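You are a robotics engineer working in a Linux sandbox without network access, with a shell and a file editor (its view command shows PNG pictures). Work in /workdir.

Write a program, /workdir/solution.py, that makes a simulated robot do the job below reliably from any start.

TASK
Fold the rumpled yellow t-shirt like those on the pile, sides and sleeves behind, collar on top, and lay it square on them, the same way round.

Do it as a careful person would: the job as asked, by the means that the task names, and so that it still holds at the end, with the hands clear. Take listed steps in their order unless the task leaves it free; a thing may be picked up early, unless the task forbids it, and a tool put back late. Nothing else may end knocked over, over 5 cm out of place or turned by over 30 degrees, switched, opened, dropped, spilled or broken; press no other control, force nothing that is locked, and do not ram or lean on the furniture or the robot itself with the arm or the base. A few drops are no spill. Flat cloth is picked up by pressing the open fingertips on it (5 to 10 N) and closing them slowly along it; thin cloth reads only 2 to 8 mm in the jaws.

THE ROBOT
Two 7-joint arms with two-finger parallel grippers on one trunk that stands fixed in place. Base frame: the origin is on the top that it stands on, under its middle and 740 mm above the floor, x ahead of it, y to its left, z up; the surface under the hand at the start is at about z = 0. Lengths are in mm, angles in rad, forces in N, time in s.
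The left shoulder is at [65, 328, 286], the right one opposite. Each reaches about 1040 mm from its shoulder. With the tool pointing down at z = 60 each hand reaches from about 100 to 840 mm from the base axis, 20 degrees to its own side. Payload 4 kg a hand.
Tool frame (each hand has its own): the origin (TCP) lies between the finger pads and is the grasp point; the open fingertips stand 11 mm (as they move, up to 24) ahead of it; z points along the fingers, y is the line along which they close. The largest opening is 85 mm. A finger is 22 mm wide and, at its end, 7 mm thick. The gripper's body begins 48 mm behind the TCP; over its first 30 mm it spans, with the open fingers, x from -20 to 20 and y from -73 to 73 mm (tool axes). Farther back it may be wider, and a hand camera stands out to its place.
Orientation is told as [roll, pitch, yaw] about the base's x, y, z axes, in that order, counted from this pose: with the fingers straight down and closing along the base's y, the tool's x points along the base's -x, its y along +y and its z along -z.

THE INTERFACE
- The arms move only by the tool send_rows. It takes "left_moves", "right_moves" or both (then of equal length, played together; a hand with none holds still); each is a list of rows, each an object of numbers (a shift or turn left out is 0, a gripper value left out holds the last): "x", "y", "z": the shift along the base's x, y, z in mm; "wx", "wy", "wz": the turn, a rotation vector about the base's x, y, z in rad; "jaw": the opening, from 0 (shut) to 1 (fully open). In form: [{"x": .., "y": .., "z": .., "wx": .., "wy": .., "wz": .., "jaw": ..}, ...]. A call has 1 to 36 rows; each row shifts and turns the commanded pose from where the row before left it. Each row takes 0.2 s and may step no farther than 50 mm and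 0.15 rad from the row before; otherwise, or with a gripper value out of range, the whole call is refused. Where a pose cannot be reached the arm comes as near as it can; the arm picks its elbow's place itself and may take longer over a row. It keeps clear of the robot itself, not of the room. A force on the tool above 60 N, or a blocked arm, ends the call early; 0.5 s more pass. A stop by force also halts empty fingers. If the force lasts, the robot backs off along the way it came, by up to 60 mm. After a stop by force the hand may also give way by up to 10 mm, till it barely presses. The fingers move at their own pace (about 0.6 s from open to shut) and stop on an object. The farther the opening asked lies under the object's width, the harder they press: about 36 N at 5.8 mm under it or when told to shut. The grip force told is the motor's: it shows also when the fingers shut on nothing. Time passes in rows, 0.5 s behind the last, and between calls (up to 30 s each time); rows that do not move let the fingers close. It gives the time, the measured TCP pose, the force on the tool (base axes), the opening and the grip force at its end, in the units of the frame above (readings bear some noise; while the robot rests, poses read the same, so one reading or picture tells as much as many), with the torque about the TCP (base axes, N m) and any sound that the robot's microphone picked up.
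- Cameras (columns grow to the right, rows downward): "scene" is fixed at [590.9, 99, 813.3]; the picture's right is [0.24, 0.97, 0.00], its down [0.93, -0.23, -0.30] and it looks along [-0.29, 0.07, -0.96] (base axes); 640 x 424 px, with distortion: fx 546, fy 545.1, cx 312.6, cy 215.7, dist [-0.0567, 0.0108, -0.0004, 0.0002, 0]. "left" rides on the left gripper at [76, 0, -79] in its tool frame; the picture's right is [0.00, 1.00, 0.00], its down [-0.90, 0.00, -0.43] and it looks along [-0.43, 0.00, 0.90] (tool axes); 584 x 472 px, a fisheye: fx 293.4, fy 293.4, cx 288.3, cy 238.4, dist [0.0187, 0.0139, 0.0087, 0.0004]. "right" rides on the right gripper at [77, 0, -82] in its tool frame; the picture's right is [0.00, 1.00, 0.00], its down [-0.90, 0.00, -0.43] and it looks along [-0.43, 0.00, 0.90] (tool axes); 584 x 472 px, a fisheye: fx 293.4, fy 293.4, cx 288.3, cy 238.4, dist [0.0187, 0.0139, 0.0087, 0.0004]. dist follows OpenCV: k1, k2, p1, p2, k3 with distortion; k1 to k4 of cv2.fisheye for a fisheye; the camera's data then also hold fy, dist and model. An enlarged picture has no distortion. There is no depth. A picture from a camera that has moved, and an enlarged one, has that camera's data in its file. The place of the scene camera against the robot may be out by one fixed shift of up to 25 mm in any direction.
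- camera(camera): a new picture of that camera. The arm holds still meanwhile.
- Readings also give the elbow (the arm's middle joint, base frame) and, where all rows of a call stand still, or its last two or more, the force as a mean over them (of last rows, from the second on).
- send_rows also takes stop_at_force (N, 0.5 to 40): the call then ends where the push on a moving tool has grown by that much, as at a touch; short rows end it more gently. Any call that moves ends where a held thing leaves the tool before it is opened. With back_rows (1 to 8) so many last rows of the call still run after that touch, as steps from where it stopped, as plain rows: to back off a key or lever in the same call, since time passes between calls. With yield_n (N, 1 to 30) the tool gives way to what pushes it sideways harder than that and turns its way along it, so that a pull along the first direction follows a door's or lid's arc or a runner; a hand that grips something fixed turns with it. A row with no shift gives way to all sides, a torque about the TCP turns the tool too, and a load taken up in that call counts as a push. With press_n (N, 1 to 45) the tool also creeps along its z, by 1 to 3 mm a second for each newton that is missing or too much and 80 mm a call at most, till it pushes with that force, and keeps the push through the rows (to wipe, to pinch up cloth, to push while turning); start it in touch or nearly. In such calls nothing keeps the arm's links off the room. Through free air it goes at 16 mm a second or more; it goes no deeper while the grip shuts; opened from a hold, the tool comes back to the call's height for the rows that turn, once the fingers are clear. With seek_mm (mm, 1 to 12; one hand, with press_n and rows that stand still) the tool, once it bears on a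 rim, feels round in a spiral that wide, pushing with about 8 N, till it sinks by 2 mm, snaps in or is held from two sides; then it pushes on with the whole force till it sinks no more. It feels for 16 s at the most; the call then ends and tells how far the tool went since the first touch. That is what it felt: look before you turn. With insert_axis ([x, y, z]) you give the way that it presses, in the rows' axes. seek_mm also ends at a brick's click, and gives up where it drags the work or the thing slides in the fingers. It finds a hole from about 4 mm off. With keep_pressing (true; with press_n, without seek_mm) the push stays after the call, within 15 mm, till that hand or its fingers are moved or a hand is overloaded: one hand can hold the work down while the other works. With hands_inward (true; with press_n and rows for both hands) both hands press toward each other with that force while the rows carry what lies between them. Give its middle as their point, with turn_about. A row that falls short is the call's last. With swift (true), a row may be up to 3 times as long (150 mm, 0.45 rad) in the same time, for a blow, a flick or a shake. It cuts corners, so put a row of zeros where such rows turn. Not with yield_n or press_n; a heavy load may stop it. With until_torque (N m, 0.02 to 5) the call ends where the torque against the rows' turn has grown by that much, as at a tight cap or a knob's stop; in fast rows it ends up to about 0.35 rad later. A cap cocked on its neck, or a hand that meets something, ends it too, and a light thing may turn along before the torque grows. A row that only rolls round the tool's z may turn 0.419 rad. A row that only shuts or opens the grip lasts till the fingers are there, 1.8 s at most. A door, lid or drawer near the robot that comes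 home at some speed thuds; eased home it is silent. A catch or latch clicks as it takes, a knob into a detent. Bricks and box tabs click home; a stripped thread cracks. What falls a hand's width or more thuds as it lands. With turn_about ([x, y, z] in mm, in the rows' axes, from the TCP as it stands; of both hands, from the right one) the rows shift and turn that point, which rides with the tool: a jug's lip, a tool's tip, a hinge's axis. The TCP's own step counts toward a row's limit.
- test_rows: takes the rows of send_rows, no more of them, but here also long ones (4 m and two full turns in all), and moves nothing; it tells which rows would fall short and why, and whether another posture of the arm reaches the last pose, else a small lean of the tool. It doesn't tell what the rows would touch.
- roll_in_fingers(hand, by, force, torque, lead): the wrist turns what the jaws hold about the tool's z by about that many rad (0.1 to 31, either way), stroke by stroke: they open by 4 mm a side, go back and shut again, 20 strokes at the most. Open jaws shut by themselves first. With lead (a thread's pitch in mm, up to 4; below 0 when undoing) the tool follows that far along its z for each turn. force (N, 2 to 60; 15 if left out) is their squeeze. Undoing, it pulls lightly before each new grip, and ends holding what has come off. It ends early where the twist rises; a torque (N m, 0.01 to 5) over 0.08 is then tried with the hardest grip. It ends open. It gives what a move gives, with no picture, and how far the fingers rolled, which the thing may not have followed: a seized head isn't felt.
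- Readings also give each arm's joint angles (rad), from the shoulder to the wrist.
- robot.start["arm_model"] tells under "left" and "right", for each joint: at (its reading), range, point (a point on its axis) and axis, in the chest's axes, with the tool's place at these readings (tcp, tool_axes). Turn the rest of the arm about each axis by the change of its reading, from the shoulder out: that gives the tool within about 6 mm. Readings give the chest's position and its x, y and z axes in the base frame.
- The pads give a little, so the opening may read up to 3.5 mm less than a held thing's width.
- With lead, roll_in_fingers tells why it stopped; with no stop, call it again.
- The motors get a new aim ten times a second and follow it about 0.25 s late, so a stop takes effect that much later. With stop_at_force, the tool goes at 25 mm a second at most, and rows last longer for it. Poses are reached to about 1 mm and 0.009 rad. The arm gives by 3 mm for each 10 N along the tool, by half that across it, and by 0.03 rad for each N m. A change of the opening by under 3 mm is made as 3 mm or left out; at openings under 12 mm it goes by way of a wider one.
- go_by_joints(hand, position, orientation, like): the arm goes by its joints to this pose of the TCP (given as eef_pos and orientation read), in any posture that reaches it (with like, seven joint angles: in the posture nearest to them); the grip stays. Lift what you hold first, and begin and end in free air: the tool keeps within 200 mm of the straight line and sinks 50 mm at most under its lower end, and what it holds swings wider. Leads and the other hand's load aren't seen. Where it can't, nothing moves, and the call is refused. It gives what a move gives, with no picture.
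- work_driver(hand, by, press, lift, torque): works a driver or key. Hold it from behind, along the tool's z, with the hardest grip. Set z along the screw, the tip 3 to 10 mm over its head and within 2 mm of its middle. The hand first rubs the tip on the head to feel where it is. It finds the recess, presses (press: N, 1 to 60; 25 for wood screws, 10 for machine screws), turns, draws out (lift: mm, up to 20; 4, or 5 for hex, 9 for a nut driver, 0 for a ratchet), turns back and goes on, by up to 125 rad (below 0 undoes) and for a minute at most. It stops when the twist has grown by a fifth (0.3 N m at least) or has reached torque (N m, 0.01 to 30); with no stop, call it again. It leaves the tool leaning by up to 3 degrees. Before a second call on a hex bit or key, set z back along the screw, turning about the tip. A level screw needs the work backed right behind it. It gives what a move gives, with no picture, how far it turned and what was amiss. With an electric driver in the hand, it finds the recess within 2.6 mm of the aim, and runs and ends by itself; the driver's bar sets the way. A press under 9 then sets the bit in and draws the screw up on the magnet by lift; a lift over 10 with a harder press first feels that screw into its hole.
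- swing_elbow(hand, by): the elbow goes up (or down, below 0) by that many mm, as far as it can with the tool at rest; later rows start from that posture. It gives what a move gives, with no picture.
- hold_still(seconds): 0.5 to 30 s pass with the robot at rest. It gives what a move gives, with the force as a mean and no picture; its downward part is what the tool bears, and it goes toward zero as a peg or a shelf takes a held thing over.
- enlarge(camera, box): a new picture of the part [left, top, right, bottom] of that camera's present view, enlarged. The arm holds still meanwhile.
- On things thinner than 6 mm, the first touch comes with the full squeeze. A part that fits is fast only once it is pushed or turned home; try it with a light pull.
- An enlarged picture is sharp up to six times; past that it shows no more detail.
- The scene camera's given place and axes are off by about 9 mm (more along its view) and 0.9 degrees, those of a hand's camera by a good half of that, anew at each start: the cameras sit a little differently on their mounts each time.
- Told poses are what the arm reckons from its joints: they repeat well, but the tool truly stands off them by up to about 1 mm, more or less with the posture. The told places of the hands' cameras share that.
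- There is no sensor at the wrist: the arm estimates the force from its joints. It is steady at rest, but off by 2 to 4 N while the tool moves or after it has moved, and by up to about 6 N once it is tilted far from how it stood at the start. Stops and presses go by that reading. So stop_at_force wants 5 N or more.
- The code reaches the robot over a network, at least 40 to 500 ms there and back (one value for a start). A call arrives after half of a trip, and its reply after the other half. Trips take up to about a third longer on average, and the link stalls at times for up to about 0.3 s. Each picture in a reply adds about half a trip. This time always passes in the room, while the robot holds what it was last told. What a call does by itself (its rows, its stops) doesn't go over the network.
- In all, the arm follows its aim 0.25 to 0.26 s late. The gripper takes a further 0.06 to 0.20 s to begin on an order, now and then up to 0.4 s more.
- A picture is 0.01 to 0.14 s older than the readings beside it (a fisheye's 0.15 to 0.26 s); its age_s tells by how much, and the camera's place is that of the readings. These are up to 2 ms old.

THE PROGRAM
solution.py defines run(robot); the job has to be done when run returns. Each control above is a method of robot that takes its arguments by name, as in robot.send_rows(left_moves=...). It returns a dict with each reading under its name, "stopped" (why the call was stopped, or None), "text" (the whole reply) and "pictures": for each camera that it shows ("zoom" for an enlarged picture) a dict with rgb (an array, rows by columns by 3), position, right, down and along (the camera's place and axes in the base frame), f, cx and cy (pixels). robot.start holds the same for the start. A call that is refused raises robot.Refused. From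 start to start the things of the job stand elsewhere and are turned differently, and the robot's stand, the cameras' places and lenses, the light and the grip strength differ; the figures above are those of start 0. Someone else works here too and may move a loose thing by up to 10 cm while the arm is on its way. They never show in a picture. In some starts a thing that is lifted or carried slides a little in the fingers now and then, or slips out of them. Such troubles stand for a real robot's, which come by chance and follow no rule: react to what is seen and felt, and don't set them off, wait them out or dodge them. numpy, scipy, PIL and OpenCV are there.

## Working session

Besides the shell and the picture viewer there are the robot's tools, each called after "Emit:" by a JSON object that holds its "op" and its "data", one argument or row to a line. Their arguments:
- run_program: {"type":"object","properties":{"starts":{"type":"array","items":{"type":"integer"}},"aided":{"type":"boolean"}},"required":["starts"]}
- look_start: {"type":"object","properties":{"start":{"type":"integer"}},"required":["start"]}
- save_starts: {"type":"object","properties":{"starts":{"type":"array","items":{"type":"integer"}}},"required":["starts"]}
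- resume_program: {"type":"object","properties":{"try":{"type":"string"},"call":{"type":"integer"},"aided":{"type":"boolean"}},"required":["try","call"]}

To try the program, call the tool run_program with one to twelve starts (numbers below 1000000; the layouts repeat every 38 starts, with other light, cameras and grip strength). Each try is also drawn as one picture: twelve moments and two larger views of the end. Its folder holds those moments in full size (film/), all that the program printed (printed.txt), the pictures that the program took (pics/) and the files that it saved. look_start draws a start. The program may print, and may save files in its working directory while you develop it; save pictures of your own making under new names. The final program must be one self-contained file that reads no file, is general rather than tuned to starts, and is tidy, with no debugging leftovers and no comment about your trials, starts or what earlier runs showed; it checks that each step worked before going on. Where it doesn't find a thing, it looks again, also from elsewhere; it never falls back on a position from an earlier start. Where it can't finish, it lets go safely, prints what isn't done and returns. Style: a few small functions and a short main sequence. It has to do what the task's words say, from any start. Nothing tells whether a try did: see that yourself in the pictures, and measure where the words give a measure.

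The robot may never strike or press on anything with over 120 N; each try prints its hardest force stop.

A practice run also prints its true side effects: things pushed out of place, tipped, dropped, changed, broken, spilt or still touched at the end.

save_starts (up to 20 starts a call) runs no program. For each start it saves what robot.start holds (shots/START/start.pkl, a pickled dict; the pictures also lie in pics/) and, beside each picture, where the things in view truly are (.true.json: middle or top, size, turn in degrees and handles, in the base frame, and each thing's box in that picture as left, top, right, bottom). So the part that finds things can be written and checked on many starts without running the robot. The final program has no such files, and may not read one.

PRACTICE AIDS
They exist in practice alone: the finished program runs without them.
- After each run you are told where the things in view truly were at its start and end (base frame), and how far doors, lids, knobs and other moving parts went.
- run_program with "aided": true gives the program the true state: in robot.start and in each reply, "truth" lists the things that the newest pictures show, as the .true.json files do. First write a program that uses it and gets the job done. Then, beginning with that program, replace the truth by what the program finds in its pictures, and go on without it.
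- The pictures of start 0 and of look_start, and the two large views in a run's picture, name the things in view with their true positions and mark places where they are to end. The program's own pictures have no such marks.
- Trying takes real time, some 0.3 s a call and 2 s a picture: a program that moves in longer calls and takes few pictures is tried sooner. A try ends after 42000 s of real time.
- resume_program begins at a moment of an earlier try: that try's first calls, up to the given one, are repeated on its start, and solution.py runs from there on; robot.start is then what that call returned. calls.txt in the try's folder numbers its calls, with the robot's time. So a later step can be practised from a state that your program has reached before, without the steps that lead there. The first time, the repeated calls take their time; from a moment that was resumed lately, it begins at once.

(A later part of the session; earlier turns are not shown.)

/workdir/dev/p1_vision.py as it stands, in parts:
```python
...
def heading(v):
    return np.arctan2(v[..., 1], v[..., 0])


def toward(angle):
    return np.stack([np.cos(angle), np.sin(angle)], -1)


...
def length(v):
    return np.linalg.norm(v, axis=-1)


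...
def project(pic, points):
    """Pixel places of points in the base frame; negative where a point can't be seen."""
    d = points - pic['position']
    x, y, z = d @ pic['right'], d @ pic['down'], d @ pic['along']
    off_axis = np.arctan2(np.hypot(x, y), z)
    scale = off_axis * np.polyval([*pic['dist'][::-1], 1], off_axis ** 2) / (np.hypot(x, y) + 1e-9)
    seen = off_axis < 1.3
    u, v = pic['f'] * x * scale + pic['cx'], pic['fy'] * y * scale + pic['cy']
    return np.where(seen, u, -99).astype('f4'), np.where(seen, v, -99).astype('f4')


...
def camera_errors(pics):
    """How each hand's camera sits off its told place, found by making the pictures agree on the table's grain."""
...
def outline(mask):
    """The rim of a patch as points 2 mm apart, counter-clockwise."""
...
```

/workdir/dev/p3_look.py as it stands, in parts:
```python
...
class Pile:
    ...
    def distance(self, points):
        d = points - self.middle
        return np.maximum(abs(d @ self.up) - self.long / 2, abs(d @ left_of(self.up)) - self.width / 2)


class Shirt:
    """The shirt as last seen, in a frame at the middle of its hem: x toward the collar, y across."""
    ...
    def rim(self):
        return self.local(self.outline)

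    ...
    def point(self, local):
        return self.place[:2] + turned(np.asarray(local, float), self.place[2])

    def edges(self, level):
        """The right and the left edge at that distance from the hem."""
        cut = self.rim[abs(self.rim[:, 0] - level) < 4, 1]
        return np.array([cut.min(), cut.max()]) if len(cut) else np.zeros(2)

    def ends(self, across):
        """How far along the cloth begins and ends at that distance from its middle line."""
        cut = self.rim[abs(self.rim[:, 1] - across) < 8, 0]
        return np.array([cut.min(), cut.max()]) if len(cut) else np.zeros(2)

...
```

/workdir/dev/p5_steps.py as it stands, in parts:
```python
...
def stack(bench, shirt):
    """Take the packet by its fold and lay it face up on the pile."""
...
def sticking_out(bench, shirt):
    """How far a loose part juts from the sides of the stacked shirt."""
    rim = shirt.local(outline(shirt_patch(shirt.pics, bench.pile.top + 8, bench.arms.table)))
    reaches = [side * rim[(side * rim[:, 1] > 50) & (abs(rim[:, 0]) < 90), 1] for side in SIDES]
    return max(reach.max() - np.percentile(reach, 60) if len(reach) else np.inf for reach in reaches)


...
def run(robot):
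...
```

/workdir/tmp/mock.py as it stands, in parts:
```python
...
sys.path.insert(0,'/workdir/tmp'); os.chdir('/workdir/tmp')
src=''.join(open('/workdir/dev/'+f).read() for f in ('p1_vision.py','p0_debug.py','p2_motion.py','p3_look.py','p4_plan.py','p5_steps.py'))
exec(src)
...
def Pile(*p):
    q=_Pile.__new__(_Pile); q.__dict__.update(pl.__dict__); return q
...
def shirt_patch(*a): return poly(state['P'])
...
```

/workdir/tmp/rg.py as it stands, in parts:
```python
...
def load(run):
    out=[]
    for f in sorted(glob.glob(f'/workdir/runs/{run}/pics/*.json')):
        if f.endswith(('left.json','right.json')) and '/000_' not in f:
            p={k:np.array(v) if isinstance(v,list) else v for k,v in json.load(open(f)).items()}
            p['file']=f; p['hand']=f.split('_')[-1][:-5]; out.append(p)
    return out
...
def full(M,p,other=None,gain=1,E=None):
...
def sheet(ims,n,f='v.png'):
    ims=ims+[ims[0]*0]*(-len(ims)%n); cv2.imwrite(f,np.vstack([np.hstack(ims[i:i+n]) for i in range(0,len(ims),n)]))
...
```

Emit:
{"op": "run_program", "data": {
  "starts": [412,413,414,415,416,417,418,419,420,421,422,423]
}}

```text
start 412: the program ran to its end; ended at 311 s after 128 calls; force stops 0; side effects: none; picture: runs/038_start412/film.png
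truly, at the start (base frame, mm): yellow t-shirt middle [378.0, 104.0, 32.0], its own corners (two of the hem, then the upper outer ends) [[299.0, 99.0, 1.0], [371.0, 108.0, 1.0], [428.0, 6.0, 1.0], [322.0, 181.0, 1.0]], the middle of its top edge [462.0, 82.0, 5.0], 21% lying open; folded green t-shirt middle [337.0, 427.0, 31.0], turned 91.0 degrees; folded blue t-shirt middle [326.0, 434.0, 10.0], turned 89.0 degrees
truly, at the end (base frame, mm): yellow t-shirt middle [348.0, 425.0, 55.0], its own corners (two of the hem, then the upper outer ends) [[283.0, 351.0, 44.0], [281.0, 470.0, 47.0], [281.0, 456.0, 49.0], [323.0, 424.0, 57.0]], the middle of its top edge [219.0, 428.0, 44.0], 30% lying open; folded green t-shirt middle [337.0, 427.0, 31.0], turned 91.0 degrees; folded blue t-shirt middle [326.0, 434.0, 10.0], turned 89.0 degrees

start 413: the program ran to its end; ended at 403 s after 159 calls; force stops 0; side effects: none; picture: runs/038_start413/film.png
truly, at the start (base frame, mm): yellow t-shirt middle [562.0, 201.0, 32.0], its own corners (two of the hem, then the upper outer ends) [[518.0, 136.0, 1.0], [555.0, 198.0, 1.0], [671.0, 180.0, 1.0], [468.0, 204.0, 1.0]], the middle of its top edge [631.0, 254.0, 5.0], 21% lying open; folded green t-shirt middle [290.0, 399.0, 31.0], turned 136.0 degrees; folded blue t-shirt middle [277.0, 396.0, 10.0], turned 134.0 degrees
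truly, at the end (base frame, mm): yellow t-shirt middle [304.0, 414.0, 55.0], its own corners (two of the hem, then the upper outer ends) [[318.0, 291.0, 45.0], [204.0, 418.0, 43.0], [213.0, 411.0, 55.0], [291.0, 388.0, 46.0]], the middle of its top edge [221.0, 318.0, 43.0], 31% lying open; folded green t-shirt middle [290.0, 399.0, 31.0], turned 136.0 degrees; folded blue t-shirt middle [277.0, 396.0, 10.0], turned 134.0 degrees

start 414: the program ran to its end; ended at 309 s after 125 calls; force stops 0; side effects: none; picture: runs/038_start414/film.png
truly, at the start (base frame, mm): yellow t-shirt middle [544.0, 157.0, 32.0], its own corners (two of the hem, then the upper outer ends) [[467.0, 137.0, 1.0], [537.0, 160.0, 1.0], [612.0, 70.0, 1.0], [475.0, 222.0, 1.0]], the middle of its top edge [631.0, 152.0, 5.0], 21% lying open; folded green t-shirt middle [587.0, 476.0, 31.0], turned 91.0 degrees; folded blue t-shirt middle [576.0, 484.0, 10.0], turned 89.0 degrees
truly, at the end (base frame, mm): yellow t-shirt middle [610.0, 474.0, 54.0], its own corners (two of the hem, then the upper outer ends) [[562.0, 405.0, 48.0], [540.0, 500.0, 50.0], [549.0, 545.0, 59.0], [576.0, 458.0, 54.0]], the middle of its top edge [483.0, 462.0, 43.0], 31% lying open; folded green t-shirt middle [587.0, 476.0, 31.0], turned 91.0 degrees; folded blue t-shirt middle [576.0, 484.0, 10.0], turned 89.0 degrees

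start 415: the program ran to its end; ended at 323 s after 130 calls; force stops 0; side effects: none; picture: runs/038_start415/film.png
truly, at the start (base frame, mm): yellow t-shirt middle [512.0, 52.0, 32.0], its own corners (two of the hem, then the upper outer ends) [[433.0, 61.0, 1.0], [506.0, 56.0, 1.0], [543.0, -54.0, 1.0], [471.0, 137.0, 1.0]], the middle of its top edge [590.0, 14.0, 5.0], 21% lying open; folded green t-shirt middle [487.0, 377.0, 31.0], turned 91.0 degrees; folded blue t-shirt middle [476.0, 384.0, 10.0], turned 89.0 degrees
truly, at the end (base frame, mm): yellow t-shirt middle [499.0, 380.0, 55.0], its own corners (two of the hem, then the upper outer ends) [[430.0, 332.0, 57.0], [422.0, 427.0, 48.0], [453.0, 445.0, 62.0], [484.0, 348.0, 59.0]], the middle of its top edge [376.0, 369.0, 43.0], 30% lying open; folded green t-shirt middle [487.0, 377.0, 31.0], turned 91.0 degrees; folded blue t-shirt middle [476.0, 384.0, 10.0], turned 89.0 degrees

start 416: the program ran to its end; ended at 319 s after 127 calls; force stops 0; side effects: none; picture: runs/038_start416/film.png
truly, at the start (base frame, mm): yellow t-shirt middle [537.0, 57.0, 32.0], its own corners (two of the hem, then the upper outer ends) [[458.0, 56.0, 1.0], [531.0, 61.0, 1.0], [582.0, -44.0, 1.0], [486.0, 136.0, 1.0]], the middle of its top edge [620.0, 30.0, 5.0], 20% lying open; folded green t-shirt middle [487.0, 377.0, 31.0], turned 91.0 degrees; folded blue t-shirt middle [476.0, 384.0, 10.0], turned 89.0 degrees
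truly, at the end (base frame, mm): yellow t-shirt middle [506.0, 375.0, 56.0], its own corners (two of the hem, then the upper outer ends) [[437.0, 312.0, 50.0], [436.0, 417.0, 47.0], [476.0, 419.0, 58.0], [474.0, 313.0, 56.0]], the middle of its top edge [380.0, 368.0, 43.0], 30% lying open; folded green t-shirt middle [487.0, 377.0, 31.0], turned 91.0 degrees; folded blue t-shirt middle [476.0, 384.0, 10.0], turned 89.0 degrees

start 417: the program ran to its end; ended at 342 s after 132 calls; force stops 0; side effects: none; picture: runs/038_start417/film.png
truly, at the start (base frame, mm): yellow t-shirt middle [331.0, 132.0, 32.0], its own corners (two of the hem, then the upper outer ends) [[296.0, 204.0, 1.0], [331.0, 140.0, 1.0], [259.0, 48.0, 1.0], [380.0, 213.0, 1.0]], the middle of its top edge [343.0, 46.0, 5.0], 21% lying open; folded green t-shirt middle [611.0, 346.0, 31.0], turned 46.0 degrees; folded blue t-shirt middle [608.0, 359.0, 10.0], turned 44.0 degrees
truly, at the end (base frame, mm): yellow t-shirt middle [630.0, 340.0, 57.0], its own corners (two of the hem, then the upper outer ends) [[554.0, 354.0, 50.0], [644.0, 423.0, 48.0], [621.0, 423.0, 50.0], [607.0, 394.0, 58.0]], the middle of its top edge [542.0, 436.0, 43.0], 31% lying open; folded green t-shirt middle [611.0, 346.0, 31.0], turned 46.0 degrees; folded blue t-shirt middle [608.0, 359.0, 10.0], turned 44.0 degrees

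start 418: the program ran to its end; ended at 330 s after 130 calls; force stops 0; side effects: none; picture: runs/038_start418/film.png
truly, at the start (base frame, mm): yellow t-shirt middle [493.0, 134.0, 32.0], its own corners (two of the hem, then the upper outer ends) [[433.0, 82.0, 1.0], [486.0, 133.0, 1.0], [592.0, 85.0, 1.0], [403.0, 162.0, 1.0]], the middle of its top edge [574.0, 166.0, 5.0], 21% lying open; folded green t-shirt middle [290.0, 399.0, 31.0], turned 136.0 degrees; folded blue t-shirt middle [277.0, 396.0, 10.0], turned 134.0 degrees
truly, at the end (base frame, mm): yellow t-shirt middle [302.0, 414.0, 55.0], its own corners (two of the hem, then the upper outer ends) [[308.0, 327.0, 60.0], [210.0, 401.0, 55.0], [249.0, 412.0, 56.0], [321.0, 358.0, 58.0]], the middle of its top edge [224.0, 316.0, 43.0], 32% lying open; folded green t-shirt middle [290.0, 399.0, 31.0], turned 136.0 degrees; folded blue t-shirt middle [277.0, 396.0, 10.0], turned 134.0 degrees

start 419: the program ran to its end; ended at 346 s after 127 calls; force stops 0; side effects: none; picture: runs/038_start419/film.png
truly, at the start (base frame, mm): yellow t-shirt middle [508.0, -63.0, 32.0], its own corners (two of the hem, then the upper outer ends) [[428.0, -62.0, 1.0], [501.0, -59.0, 1.0], [549.0, -165.0, 1.0], [459.0, 18.0, 1.0]], the middle of its top edge [590.0, -92.0, 5.0], 21% lying open; folded green t-shirt middle [537.0, 326.0, 31.0], turned 91.0 degrees
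truly, at the end (base frame, mm): yellow t-shirt middle [558.0, 325.0, 55.0], its own corners (two of the hem, then the upper outer ends) [[482.0, 262.0, 47.0], [482.0, 375.0, 52.0], [529.0, 376.0, 58.0], [527.0, 287.0, 49.0]], the middle of its top edge [434.0, 310.0, 43.0], 30% lying open; folded green t-shirt middle [537.0, 326.0, 31.0], turned 91.0 degrees; folded blue t-shirt middle [526.0, 334.0, 10.0], turned 89.0 degrees

start 420: the program ran to its end; ended at 328 s after 138 calls; force stops 0; side effects: none; picture: runs/038_start420/film.png
truly, at the start (base frame, mm): yellow t-shirt middle [310.0, 95.0, 32.0], its own corners (two of the hem, then the upper outer ends) [[237.0, 127.0, 1.0], [305.0, 101.0, 1.0], [308.0, -16.0, 1.0], [296.0, 188.0, 1.0]], the middle of its top edge [374.0, 36.0, 5.0], 21% lying open; folded green t-shirt middle [540.0, 276.0, 31.0], turned 46.0 degrees; folded blue t-shirt middle [538.0, 289.0, 10.0], turned 44.0 degrees
truly, at the end (base frame, mm): yellow t-shirt middle [555.0, 267.0, 55.0], its own corners (two of the hem, then the upper outer ends) [[459.0, 291.0, 47.0], [538.0, 343.0, 50.0], [523.0, 301.0, 47.0], [531.0, 319.0, 61.0]], the middle of its top edge [470.0, 353.0, 43.0], 29% lying open; folded green t-shirt middle [540.0, 276.0, 31.0], turned 46.0 degrees; folded blue t-shirt middle [538.0, 289.0, 10.0], turned 44.0 degrees

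start 421: the program ran to its end; ended at 327 s after 124 calls; force stops 0; side effects: none; picture: runs/038_start421/film.png
truly, at the start (base frame, mm): yellow t-shirt middle [535.0, -74.0, 32.0], its own corners (two of the hem, then the upper outer ends) [[487.0, -11.0, 1.0], [534.0, -67.0, 1.0], [480.0, -170.0, 1.0], [568.0, 14.0, 1.0]], the middle of its top edge [563.0, -157.0, 5.0], 21% lying open; folded green t-shirt middle [752.0, 205.0, 31.0], turned 46.0 degrees; folded blue t-shirt middle [750.0, 218.0, 10.0], turned 44.0 degrees
truly, at the end (base frame, mm): yellow t-shirt middle [763.0, 199.0, 54.0], its own corners (two of the hem, then the upper outer ends) [[661.0, 203.0, 49.0], [762.0, 294.0, 55.0], [774.0, 273.0, 57.0], [738.0, 209.0, 53.0]], the middle of its top edge [672.0, 287.0, 43.0], 32% lying open

start 422: the program ran to its end; ended at 328 s after 127 calls; force stops 0; side effects: none; picture: runs/038_start422/film.png
truly, at the start (base frame, mm): yellow t-shirt middle [553.0, 60.0, 32.0], its own corners (two of the hem, then the upper outer ends) [[475.0, 45.0, 1.0], [546.0, 62.0, 1.0], [615.0, -32.0, 1.0], [488.0, 129.0, 1.0]], the middle of its top edge [639.0, 48.0, 5.0], 20% lying open; folded green t-shirt middle [587.0, 377.0, 31.0], turned 91.0 degrees; folded blue t-shirt middle [576.0, 384.0, 10.0], turned 89.0 degrees
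truly, at the end (base frame, mm): yellow t-shirt middle [610.0, 379.0, 57.0], its own corners (two of the hem, then the upper outer ends) [[566.0, 297.0, 52.0], [530.0, 429.0, 59.0], [551.0, 463.0, 49.0], [577.0, 368.0, 57.0]], the middle of its top edge [485.0, 377.0, 43.0], 29% lying open; folded green t-shirt middle [587.0, 377.0, 31.0], turned 91.0 degrees; folded blue t-shirt middle [576.0, 384.0, 10.0], turned 89.0 degrees

start 423: the program ran to its end; ended at 379 s after 141 calls; force stops 0; side effects: none; picture: runs/038_start423/film.png
truly, at the start (base frame, mm): yellow t-shirt middle [294.0, 77.0, 32.0], its own corners (two of the hem, then the upper outer ends) [[233.0, 128.0, 1.0], [292.0, 84.0, 1.0], [262.0, -29.0, 1.0], [307.0, 171.0, 1.0]], the middle of its top edge [340.0, 3.0, 5.0], 21% lying open; folded green t-shirt middle [540.0, 346.0, 31.0], turned 46.0 degrees; folded blue t-shirt middle [538.0, 359.0, 10.0], turned 44.0 degrees
truly, at the end (base frame, mm): yellow t-shirt middle [553.0, 332.0, 55.0], its own corners (two of the hem, then the upper outer ends) [[476.0, 364.0, 52.0], [536.0, 404.0, 50.0], [524.0, 378.0, 50.0], [511.0, 367.0, 52.0]], the middle of its top edge [456.0, 411.0, 45.0], 31% lying open; folded green t-shirt middle [540.0, 346.0, 31.0], turned 46.0 degrees; folded blue t-shirt middle [538.0, 359.0, 10.0], turned 44.0 degrees
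```

```bash
cd /workdir; cp solution.py tmp/final_038.py; cp -r dev tmp/dev_038; cat runs/038*/printed.txt | head; ls runs/038_start412 runs/038_start412/film; python3 -c "
import cv2,glob
for f in sorted(glob.glob('runs/038_start412/film/*.png'))[-3:]+['runs/038_start412/film.png']: print(f,cv2.imread(f).shape)"
```

```text
runs/038_start412:
calls.txt
film
film.png
pics
printed.txt
solution.py

runs/038_start412/film:
00_0s.png
01_21s.png
02_45s.png
03_62s.png
04_87s.png
05_109s.png
06_126s.png
07_154s.png
08_185s.png
09_223s.png
10_266s.png
11_311s.png
runs/038_start412/film/09_223s.png (400, 640, 3)
runs/038_start412/film/10_266s.png (400, 640, 3)
runs/038_start412/film/11_311s.png (400, 640, 3)
runs/038_start412/film.png (1000, 1280, 3)
```

View /workdir/runs/038_start422/film.png

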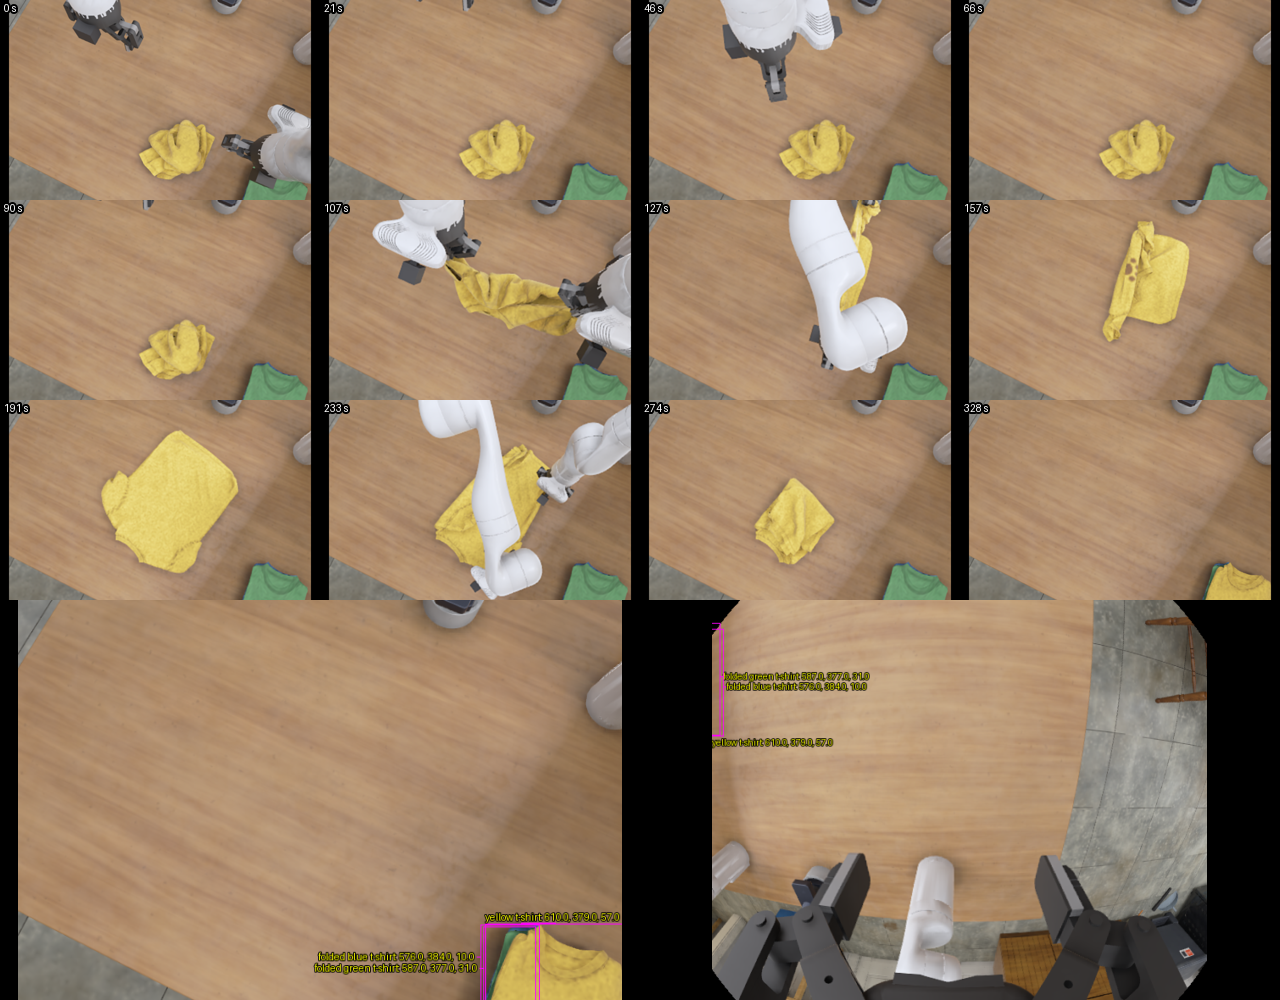

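```bash
cd /workdir/tmp; cat > judge.py <<'E'
# judge.py RUN : the stacked shirt against the pile's true rectangle, from the program's own pictures
import sys; from rg import *
from multiprocessing import Pool
def true_pile(s):
    for n in range(s%38,340,38):
        for f in glob.glob(f'/workdir/shots/{n}/pics/*.true.json'):
            d=json.load(open(f))
            for t in (d if isinstance(d,list) else next(v for v in d.values() if isinstance(v,list))):
                if 'green' in t['name']: return t
def one(run):
    M=NEW; s=int(run.split('start')[1]); P=load(run); k=next(i for i in range(len(P)) if P[i]['hand']==P[i+1]['hand']=='left')
    E=M.camera_errors([full(M,p) for p in P[k:k+4]]+[p for i in range(k+4,k+12,2) for p in two(M,P,i)])
    t=true_pile(s); p=M.Pile.__new__(M.Pile); p.width,p.long=189,229
    if t: p.middle=np.array(t['centre'][:2]); p.up=M.toward(np.radians(next(v for k,v in t.items() if k in('yaw','turn','turned','yaw_deg'))+90.))
    else: p.middle=np.array([{13:877.,24:977.}[s%38],-187]); p.up=M.toward(np.radians(91.))
    pics=two(M,P,len(P)-2,E=E); sh=M.Shirt.__new__(M.Shirt); sh.mask=M.shirt_patch(pics,np.array([46,66]),p.distance(M.GRID)<100); sh.outline=M.outline(sh.mask); sh.place=np.r_[p.middle,M.heading(p.up)]
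    sides=np.median([sh.edges(l) for l in range(-70,61,10)],0); ends=np.array([np.median([sh.ends(y)[0] for y in(-60,0,60)]),sh.rim[:,0].max()])
    b=types.SimpleNamespace(pile=types.SimpleNamespace(top=42),arms=types.SimpleNamespace(table=p.distance(M.GRID)<100))
    txt='%d L%d size %3.0f x %3.0f | edges off: sides %3.0f %3.0f fold %3.0f collar %3.0f | worst point outside %3.0f | loose %2.0f'%(s,s%38,np.ptp(sides),np.ptp(ends),*(sides-[-94.5,94.5]),*(ends-[-114.5,114.5]),p.distance(sh.outline).max(),M.sticking_out(b,sh))
    g=np.stack(np.meshgrid(np.arange(170,-170,-.9),np.arange(150,-150,-.9),indexing='ij'),-1); W=np.dstack([sh.point(g),np.full(g.shape[:2],62)])
    pic=min(pics,key=lambda q:M.length(q['position'][:2]-p.middle)); im=cv2.remap(pic['rgb'],*M.project(pic,W),cv2.INTER_CUBIC)[...,::-1].copy()
    cv2.rectangle(im,(int((150-94.5)/.9),int((170-114.5)/.9)),(int((150+94.5)/.9),int((170+114.5)/.9)),(255,0,255),1); cv2.putText(im,str(s),(3,16),0,.6,(0,0,0),2)
    return txt,im
exec(''.join(open('/workdir/dev/'+f).read() for f in('p4_plan.py','p5_steps.py')),NEW.__dict__)
runs=sorted((d.split('/')[-1] for d in glob.glob(f'/workdir/runs/{sys.argv[1]}_start*')),key=lambda d:int(d.split('start')[1]))
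with Pool(2) as pool: R=pool.map(one,runs)
print(*[r[0] for r in R],sep='\n'); sheet([r[1] for r in R],4)
E
python3 judge.py 038
```

```text
multiprocessing.pool.RemoteTraceback: 
"""
Traceback (most recent call last):
  File "/workdir/tmp/judge.py", line 19, in one
    txt='%d L%d size %3.0f x %3.0f | edges off: sides %3.0f %3.0f fold %3.0f collar %3.0f | worst point outside %3.0f | loose %2.0f'%(s,s%38,np.ptp(sides),np.ptp(ends),*(sides-[-94.5,94.5]),*(ends-[-114.5,114.5]),p.distance(sh.outline).max(),M.sticking_out(b,sh))
                                                                                                                                                                                                                                                  ~~~~~~~~~~~~~~^^^^^^
  File "<string>", line 471, in sticking_out
AttributeError: 'Shirt' object has no attribute 'pics'
"""

The above exception was the direct cause of the following exception:

Traceback (most recent call last):
  File "/workdir/tmp/judge.py", line 26, in <module>
    with Pool(2) as pool: R=pool.map(one,runs)
                            ~~~~~~~~^^^^^^^^^^
AttributeError: 'Shirt' object has no attribute 'pics'
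```

View /workdir/tmp/v.png

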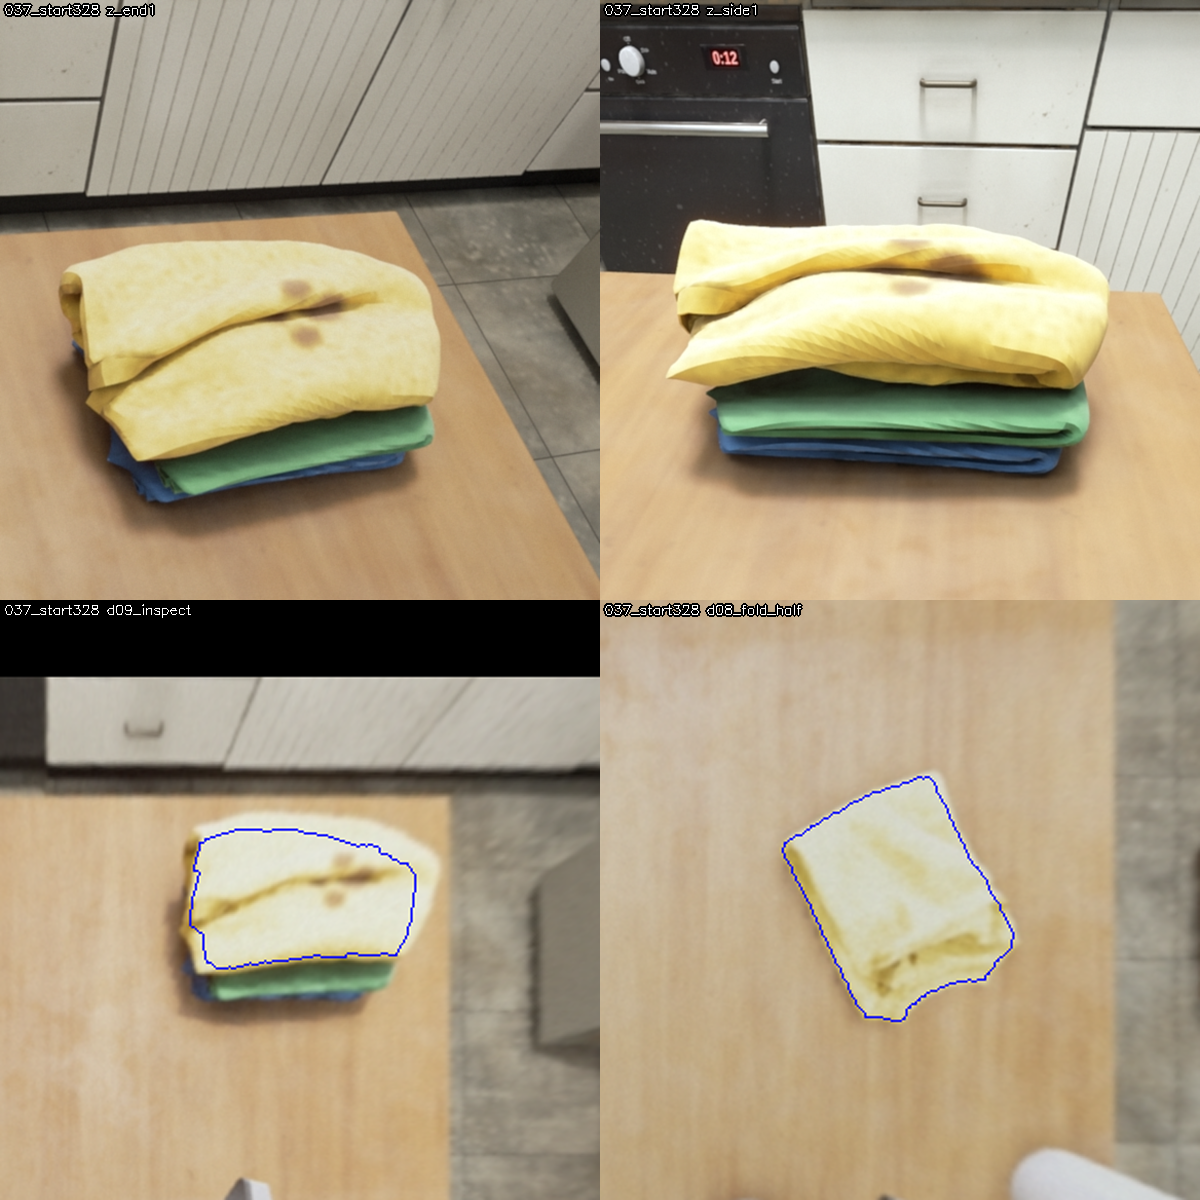

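```bash
cd /workdir/tmp; sed -i 's/sh=M.Shirt.__new__(M.Shirt);/sh=M.Shirt.__new__(M.Shirt); sh.pics=pics;/' judge.py; python3 judge.py 038
```

```text
412 L32 size 174 x 234 | edges off: sides  14  -1 fold   1 collar   6 | worst point outside   6 | loose  7
413 L33 size 187 x 235 | edges off: sides   4   2 fold  -5 collar   1 | worst point outside  10 | loose  8
414 L34 size 189 x 230 | edges off: sides   9   8 fold  -1 collar  -0 | worst point outside  15 | loose  8
415 L35 size 174 x 226 | edges off: sides  11  -4 fold   5 collar   2 | worst point outside   2 | loose  5
416 L36 size 178 x 238 | edges off: sides   8  -2 fold  -5 collar   4 | worst point outside   9 | loose  5
417 L37 size 185 x 234 | edges off: sides  -1  -5 fold  -4 collar   1 | worst point outside   8 | loose  4
418 L0 size 190 x 238 | edges off: sides  -2  -2 fold  -4 collar   5 | worst point outside  11 | loose  2
419 L1 size 174 x 233 | edges off: sides  15  -0 fold  -6 collar  -2 | worst point outside  10 | loose  4
420 L2 size 173 x 218 | edges off: sides   5 -11 fold   0 collar -10 | worst point outside   5 | loose 14
421 L3 size 189 x 229 | edges off: sides   4   4 fold  -0 collar  -1 | worst point outside   7 | loose  5
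422 L4 size 177 x 237 | edges off: sides   2 -10 fold -10 collar  -2 | worst point outside  15 | loose  8
423 L5 size 190 x 226 | edges off: sides   7   8 fold  -6 collar  -9 | worst point outside  15 | loose  5
```

View /workdir/tmp/v.png

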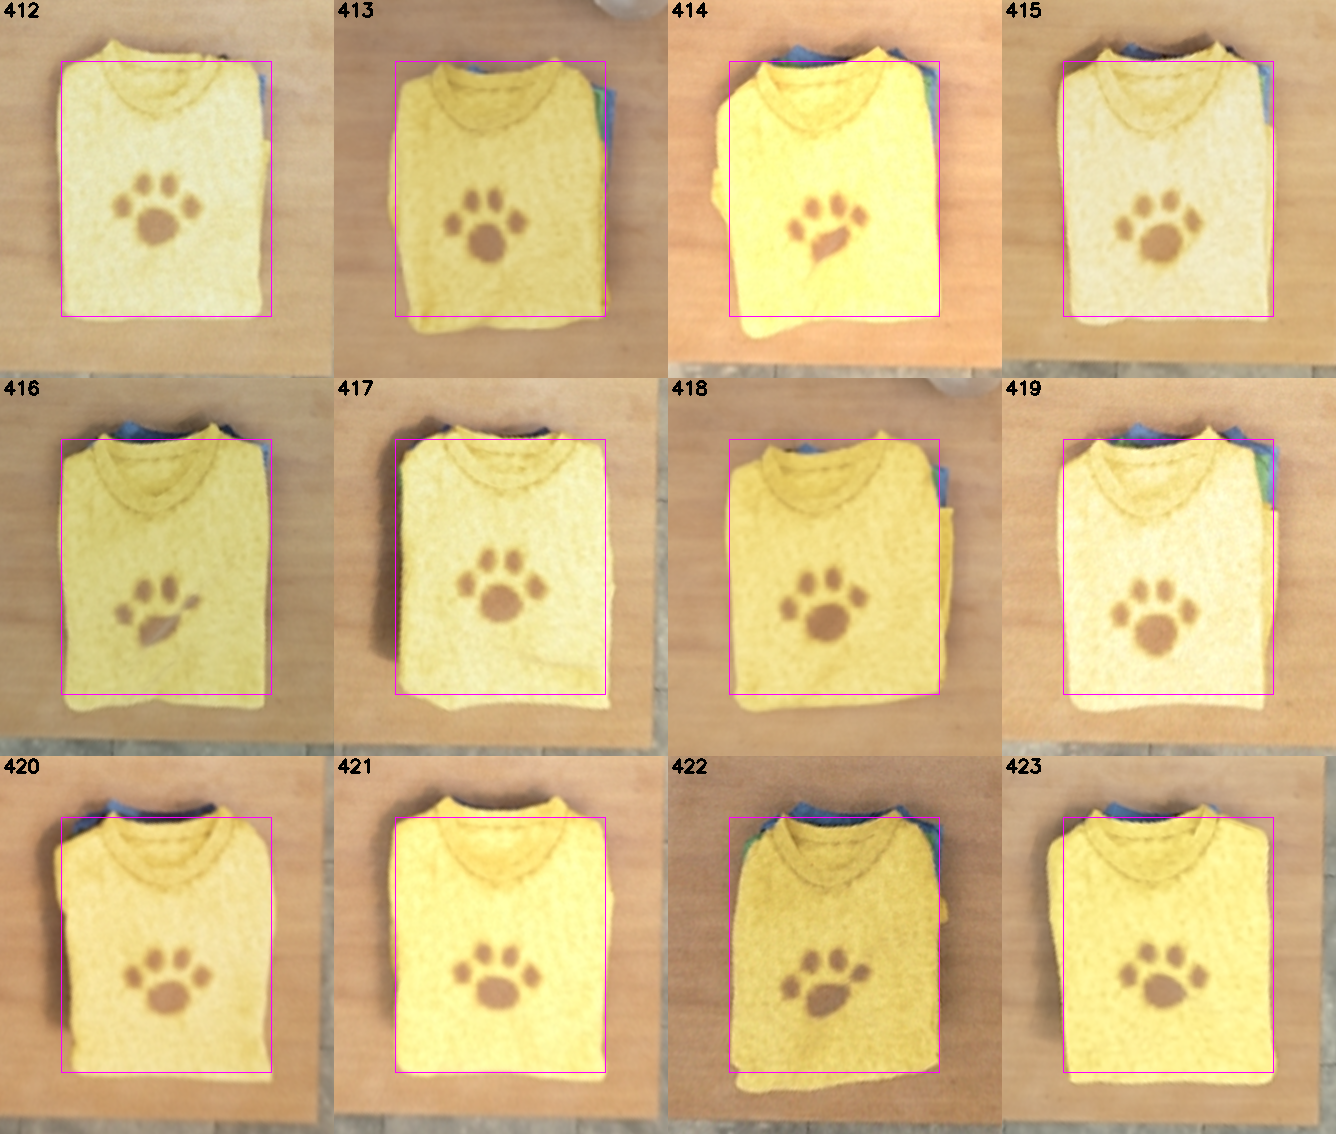

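```bash
cd /workdir/tmp; cat > sh.py <<'E'
import sys,re,glob,numpy as np
np.set_printoptions(suppress=True,linewidth=200,precision=2)
def loc(p,pl): 
    a=pl[2]/57.3; d=np.array(p)[...,:2]-pl[:2]; return d@np.array([[np.cos(a),np.sin(a)],[-np.sin(a),np.cos(a)]]).T
D=[]
for run in sys.argv[1:]:
  for d in sorted(glob.glob(f'/workdir/runs/{run}_start*'),key=lambda d:int(d.split('start')[1])):
    s=int(d.split('start')[1]); tr=None
    for l in open(d+'/log.txt'):
        m=re.match(r'pile (\[.*?\]) \S+ \S+ (\S+) (\S+)',l)
        if m: pile=np.array([*eval(m.group(1)),float(m.group(3))])
        if l.startswith('carry'): car=[float(x) for x in l.split()[1:]]
        if l.startswith('track stack'): tr=[(h,np.array(eval(a)),np.array(eval(b))) for h,a,b in re.findall(r'(left|right): (\[.*?\]) -> (\[.*?\])',l)]; T0=T
        if 'TRUE' in l and 'yellow' in l:
            T={k:np.array(eval(re.search(k+r'=(\[\[.*?\]\]|\[.*?\])',l).group(1))) for k in (' corners','neck','centre')}
            if 'TRUE end' in l and tr and len(tr)==2 and T0['centre'][2]<30:
                k=loc(T[' corners'],pile); k=k[np.lexsort((k[:,1]>0,k[:,0]>0))]
                tr.sort(key=lambda t:loc(t[2],pile)[1]); lean=np.array([loc(t[2][4:6],pile*[0,0,1]) for t in tr]); e=np.array([loc(t[2],pile) for t in tr])
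                g=np.array([t[1][:2] for t in tr]); y=(g[1]-g[0])/np.linalg.norm(g[1]-g[0]); n0=(T0['neck'][:2]-g.mean(0))@y
                D.append([s,s%38,tr[0][0]=='left',*lean.ravel(),car[1],e[0,0],k[0,0],k[1,0],k[0,1],k[1,1],n0,*loc(T['neck'],pile),*loc(T['centre'],pile)])
D=np.array(D); D=D[np.argsort(D[:,4]+D[:,6])]; np.save('sh.npy',D)
print('start L leftIsNeg | lean0 along,across | lean1 | slope endx | fold x0 x1 y0 y1 | neck y before | neck | centre')
for r in D: print('%3d %2d %d | %5.2f %5.2f | %5.2f %5.2f | %5.2f %4.0f | %4.0f %4.0f %4.0f %4.0f | %3.0f | %3.0f %3.0f | %3.0f %3.0f'%tuple(r))
E
python3 sh.py 031 033 034 037
```

```text
start L leftIsNeg | lean0 along,across | lean1 | slope endx | fold x0 x1 y0 y1 | neck y before | neck | centre
317 13 0 |  0.49 -0.84 | -0.74 -1.16 | -0.01  -97 | -112 -127  -95   79 |   2 | 104  16 | -25  -4
317 13 0 |  0.60 -0.68 | -0.38 -1.09 |  0.20 -100 |  -92 -140  -97   59 |  -4 | 107  15 | -14 -13
 89 13 0 |  0.60 -0.65 | -0.41 -1.11 | -0.05  -95 | -110 -138  -97   68 |   1 |  97  22 | -25  -4
 50 12 1 | -0.27 -0.59 |  0.34 -0.81 | -0.01  -92 | -128 -106  -97   92 |   1 |  99 -17 | -18  -9
 60 22 1 | -0.06 -0.50 |  0.43 -0.74 | -0.00  -95 | -121 -127 -107   73 |  13 | 110  20 | -21  -6
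325 21 1 |  0.26 -0.37 |  0.57 -0.80 | -0.03  -90 | -109  -94  -87   82 |  -7 | 118 -24 |  -2  -6
231  3 1 | -0.15 -0.45 |  0.39 -0.64 | -0.01  -96 | -124 -110  -90   91 |  -4 | 118 -14 | -14  -8
 63 25 1 |  0.13 -0.36 |  0.50 -0.52 |  0.16  -94 | -122 -118 -102   79 |   4 | 105   2 | -21 -11
329 25 1 |  0.12 -0.35 |  0.50 -0.52 | -0.01  -97 | -119 -116  -89   94 |  -1 | 112   1 | -16   0
 52 14 1 |  0.14 -0.35 |  0.52 -0.50 |  0.03  -97 | -125 -104  -84   86 |   3 | 118 -14 | -13 -10
 65 27 1 |  0.08 -0.34 |  0.51 -0.41 |  0.07  -89 | -132 -112  -88   94 |  -5 |  94 -23 | -25  -6
 75 37 1 |  0.36 -0.22 |  0.58 -0.45 | -0.14  -94 | -114 -101  -75   97 |   6 | 108  20 | -13   9
303 37 1 |  0.34 -0.23 |  0.58 -0.43 |  0.01 -100 | -118 -108  -89   83 |  -7 | 118 -21 | -18  -8
 47  9 1 |  0.50 -0.02 |  0.07 -0.63 |  0.01  -92 | -106 -117  -90   85 |  -1 | 115   6 | -15   1
 55 17 1 |  0.50 -0.02 |  0.05 -0.62 |  0.01  -89 | -108 -117  -92   90 |  -3 | 110   9 | -16   2
 75 37 1 |  0.36 -0.22 |  0.59 -0.43 | -0.02  -92 | -111 -109  -95   83 |   1 | 108 -12 | -14  -7
 39  1 1 |  0.40 -0.02 | -0.01 -0.59 | -0.03  -90 | -113 -115  -93   92 |   3 | 106   4 | -19  -1
 45  7 1 |  0.40 -0.02 |  0.05 -0.58 |  0.01  -91 | -114 -120  -91   80 |   8 | 114   2 | -13  -2
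  1  1 1 |  0.40 -0.02 |  0.02 -0.58 | -0.03  -91 | -116 -115  -97   93 |  14 | 105   6 | -18  -1
320 16 1 |  0.60 -0.00 |  0.22 -0.50 | -0.14  -99 | -115 -111  -92   83 |  -1 | 122 -12 | -12  -5
312  8 1 |  0.60 -0.00 |  0.26 -0.48 | -0.03  -90 | -126 -109  -89   95 |   4 |  98 -15 | -24  -5
 67 29 1 |  0.60 -0.00 |  0.21 -0.46 | -0.03  -91 | -111 -113  -89   91 |   4 | 114   1 | -11   1
 66 28 1 |  0.60  0.00 | -0.32 -0.39 | -0.02  -95 | -108 -129  -98   87 |   7 | 103  14 | -22  -1
 49 11 1 |  0.60 -0.00 |  0.39 -0.37 | -0.03 -102 | -115 -121  -92   87 |  -3 | 120  -5 | -16  -1
309  5 1 |  0.51 -0.09 |  0.61 -0.25 | -0.02  -95 | -112 -108  -83   83 |  -2 | 111 -11 | -12  -2
 53 15 1 |  0.60 -0.00 | -0.29 -0.33 |  0.05  -94 | -109 -131  -97   89 | -12 |  99   4 | -24  -0
 43  5 1 |  0.51 -0.08 |  0.60 -0.25 | -0.10  -92 | -124 -123  -82   90 |   0 |  83  30 | -26   9
 81  5 1 |  0.51 -0.08 |  0.60 -0.25 | -0.02  -94 | -113 -133  -91   96 |  -3 |  95  23 | -23  13
119  5 1 |  0.51 -0.09 |  0.60 -0.23 |  0.18 -103 | -106 -127 -106   65 |  -2 | 114 -14 | -16 -18
 38  0 1 |  0.60 -0.01 | -0.30 -0.31 |  0.03  -92 | -115 -120  -93   88 |  -0 | 103   5 | -20  -1
 43  5 1 |  0.51 -0.08 |  0.60 -0.22 | -0.02  -92 | -110 -100  -96   88 |  -1 | 116 -16 |  -8  -5
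 44  6 1 |  0.60  0.00 | -0.27 -0.31 | -0.00  -88 | -115 -123  -85   93 |   4 | 105  16 | -18   5
 40  2 1 |  0.44 -0.12 |  0.60 -0.12 |  0.01 -101 | -105 -114  -89   81 |   7 | 122   7 | -11  -4
306  2 1 |  0.46 -0.11 |  0.59 -0.10 |  0.02  -98 | -109 -115  -89   88 | -22 | 106 -22 | -18  -1
 78  2 1 |  0.46 -0.10 |  0.60 -0.10 |  0.01 -102 | -111 -117  -91   88 |  -6 | 106  -1 | -18  -1
 58 20 1 |  0.40 -0.11 |  0.60 -0.00 | -0.04  -95 |  -93 -104  -91   89 |   0 | 122  15 |   3   2
 58 20 1 |  0.40 -0.11 |  0.60 -0.00 |  0.05  -97 | -114 -107  -84   87 | -15 | 114  -9 | -11  -4
 56 18 1 |  0.60 -0.00 |  0.60 -0.00 |  0.00  -93 | -111 -113  -86  103 |   0 | 116 -16 | -12   5
 94 18 1 |  0.59  0.00 |  0.59  0.00 |  0.01  -94 | -115 -104  -91   81 |   1 | 107  -0 | -11  -9
132 18 1 |  0.60  0.00 |  0.60  0.00 |  0.05  -95 | -119  -98  -59   91 |  -4 | 115  -9 | -11  -4
 56 18 1 |  0.60  0.00 |  0.60  0.00 | -0.01  -87 | -108 -104  -76   92 |  -6 |  93  13 | -13   3
```

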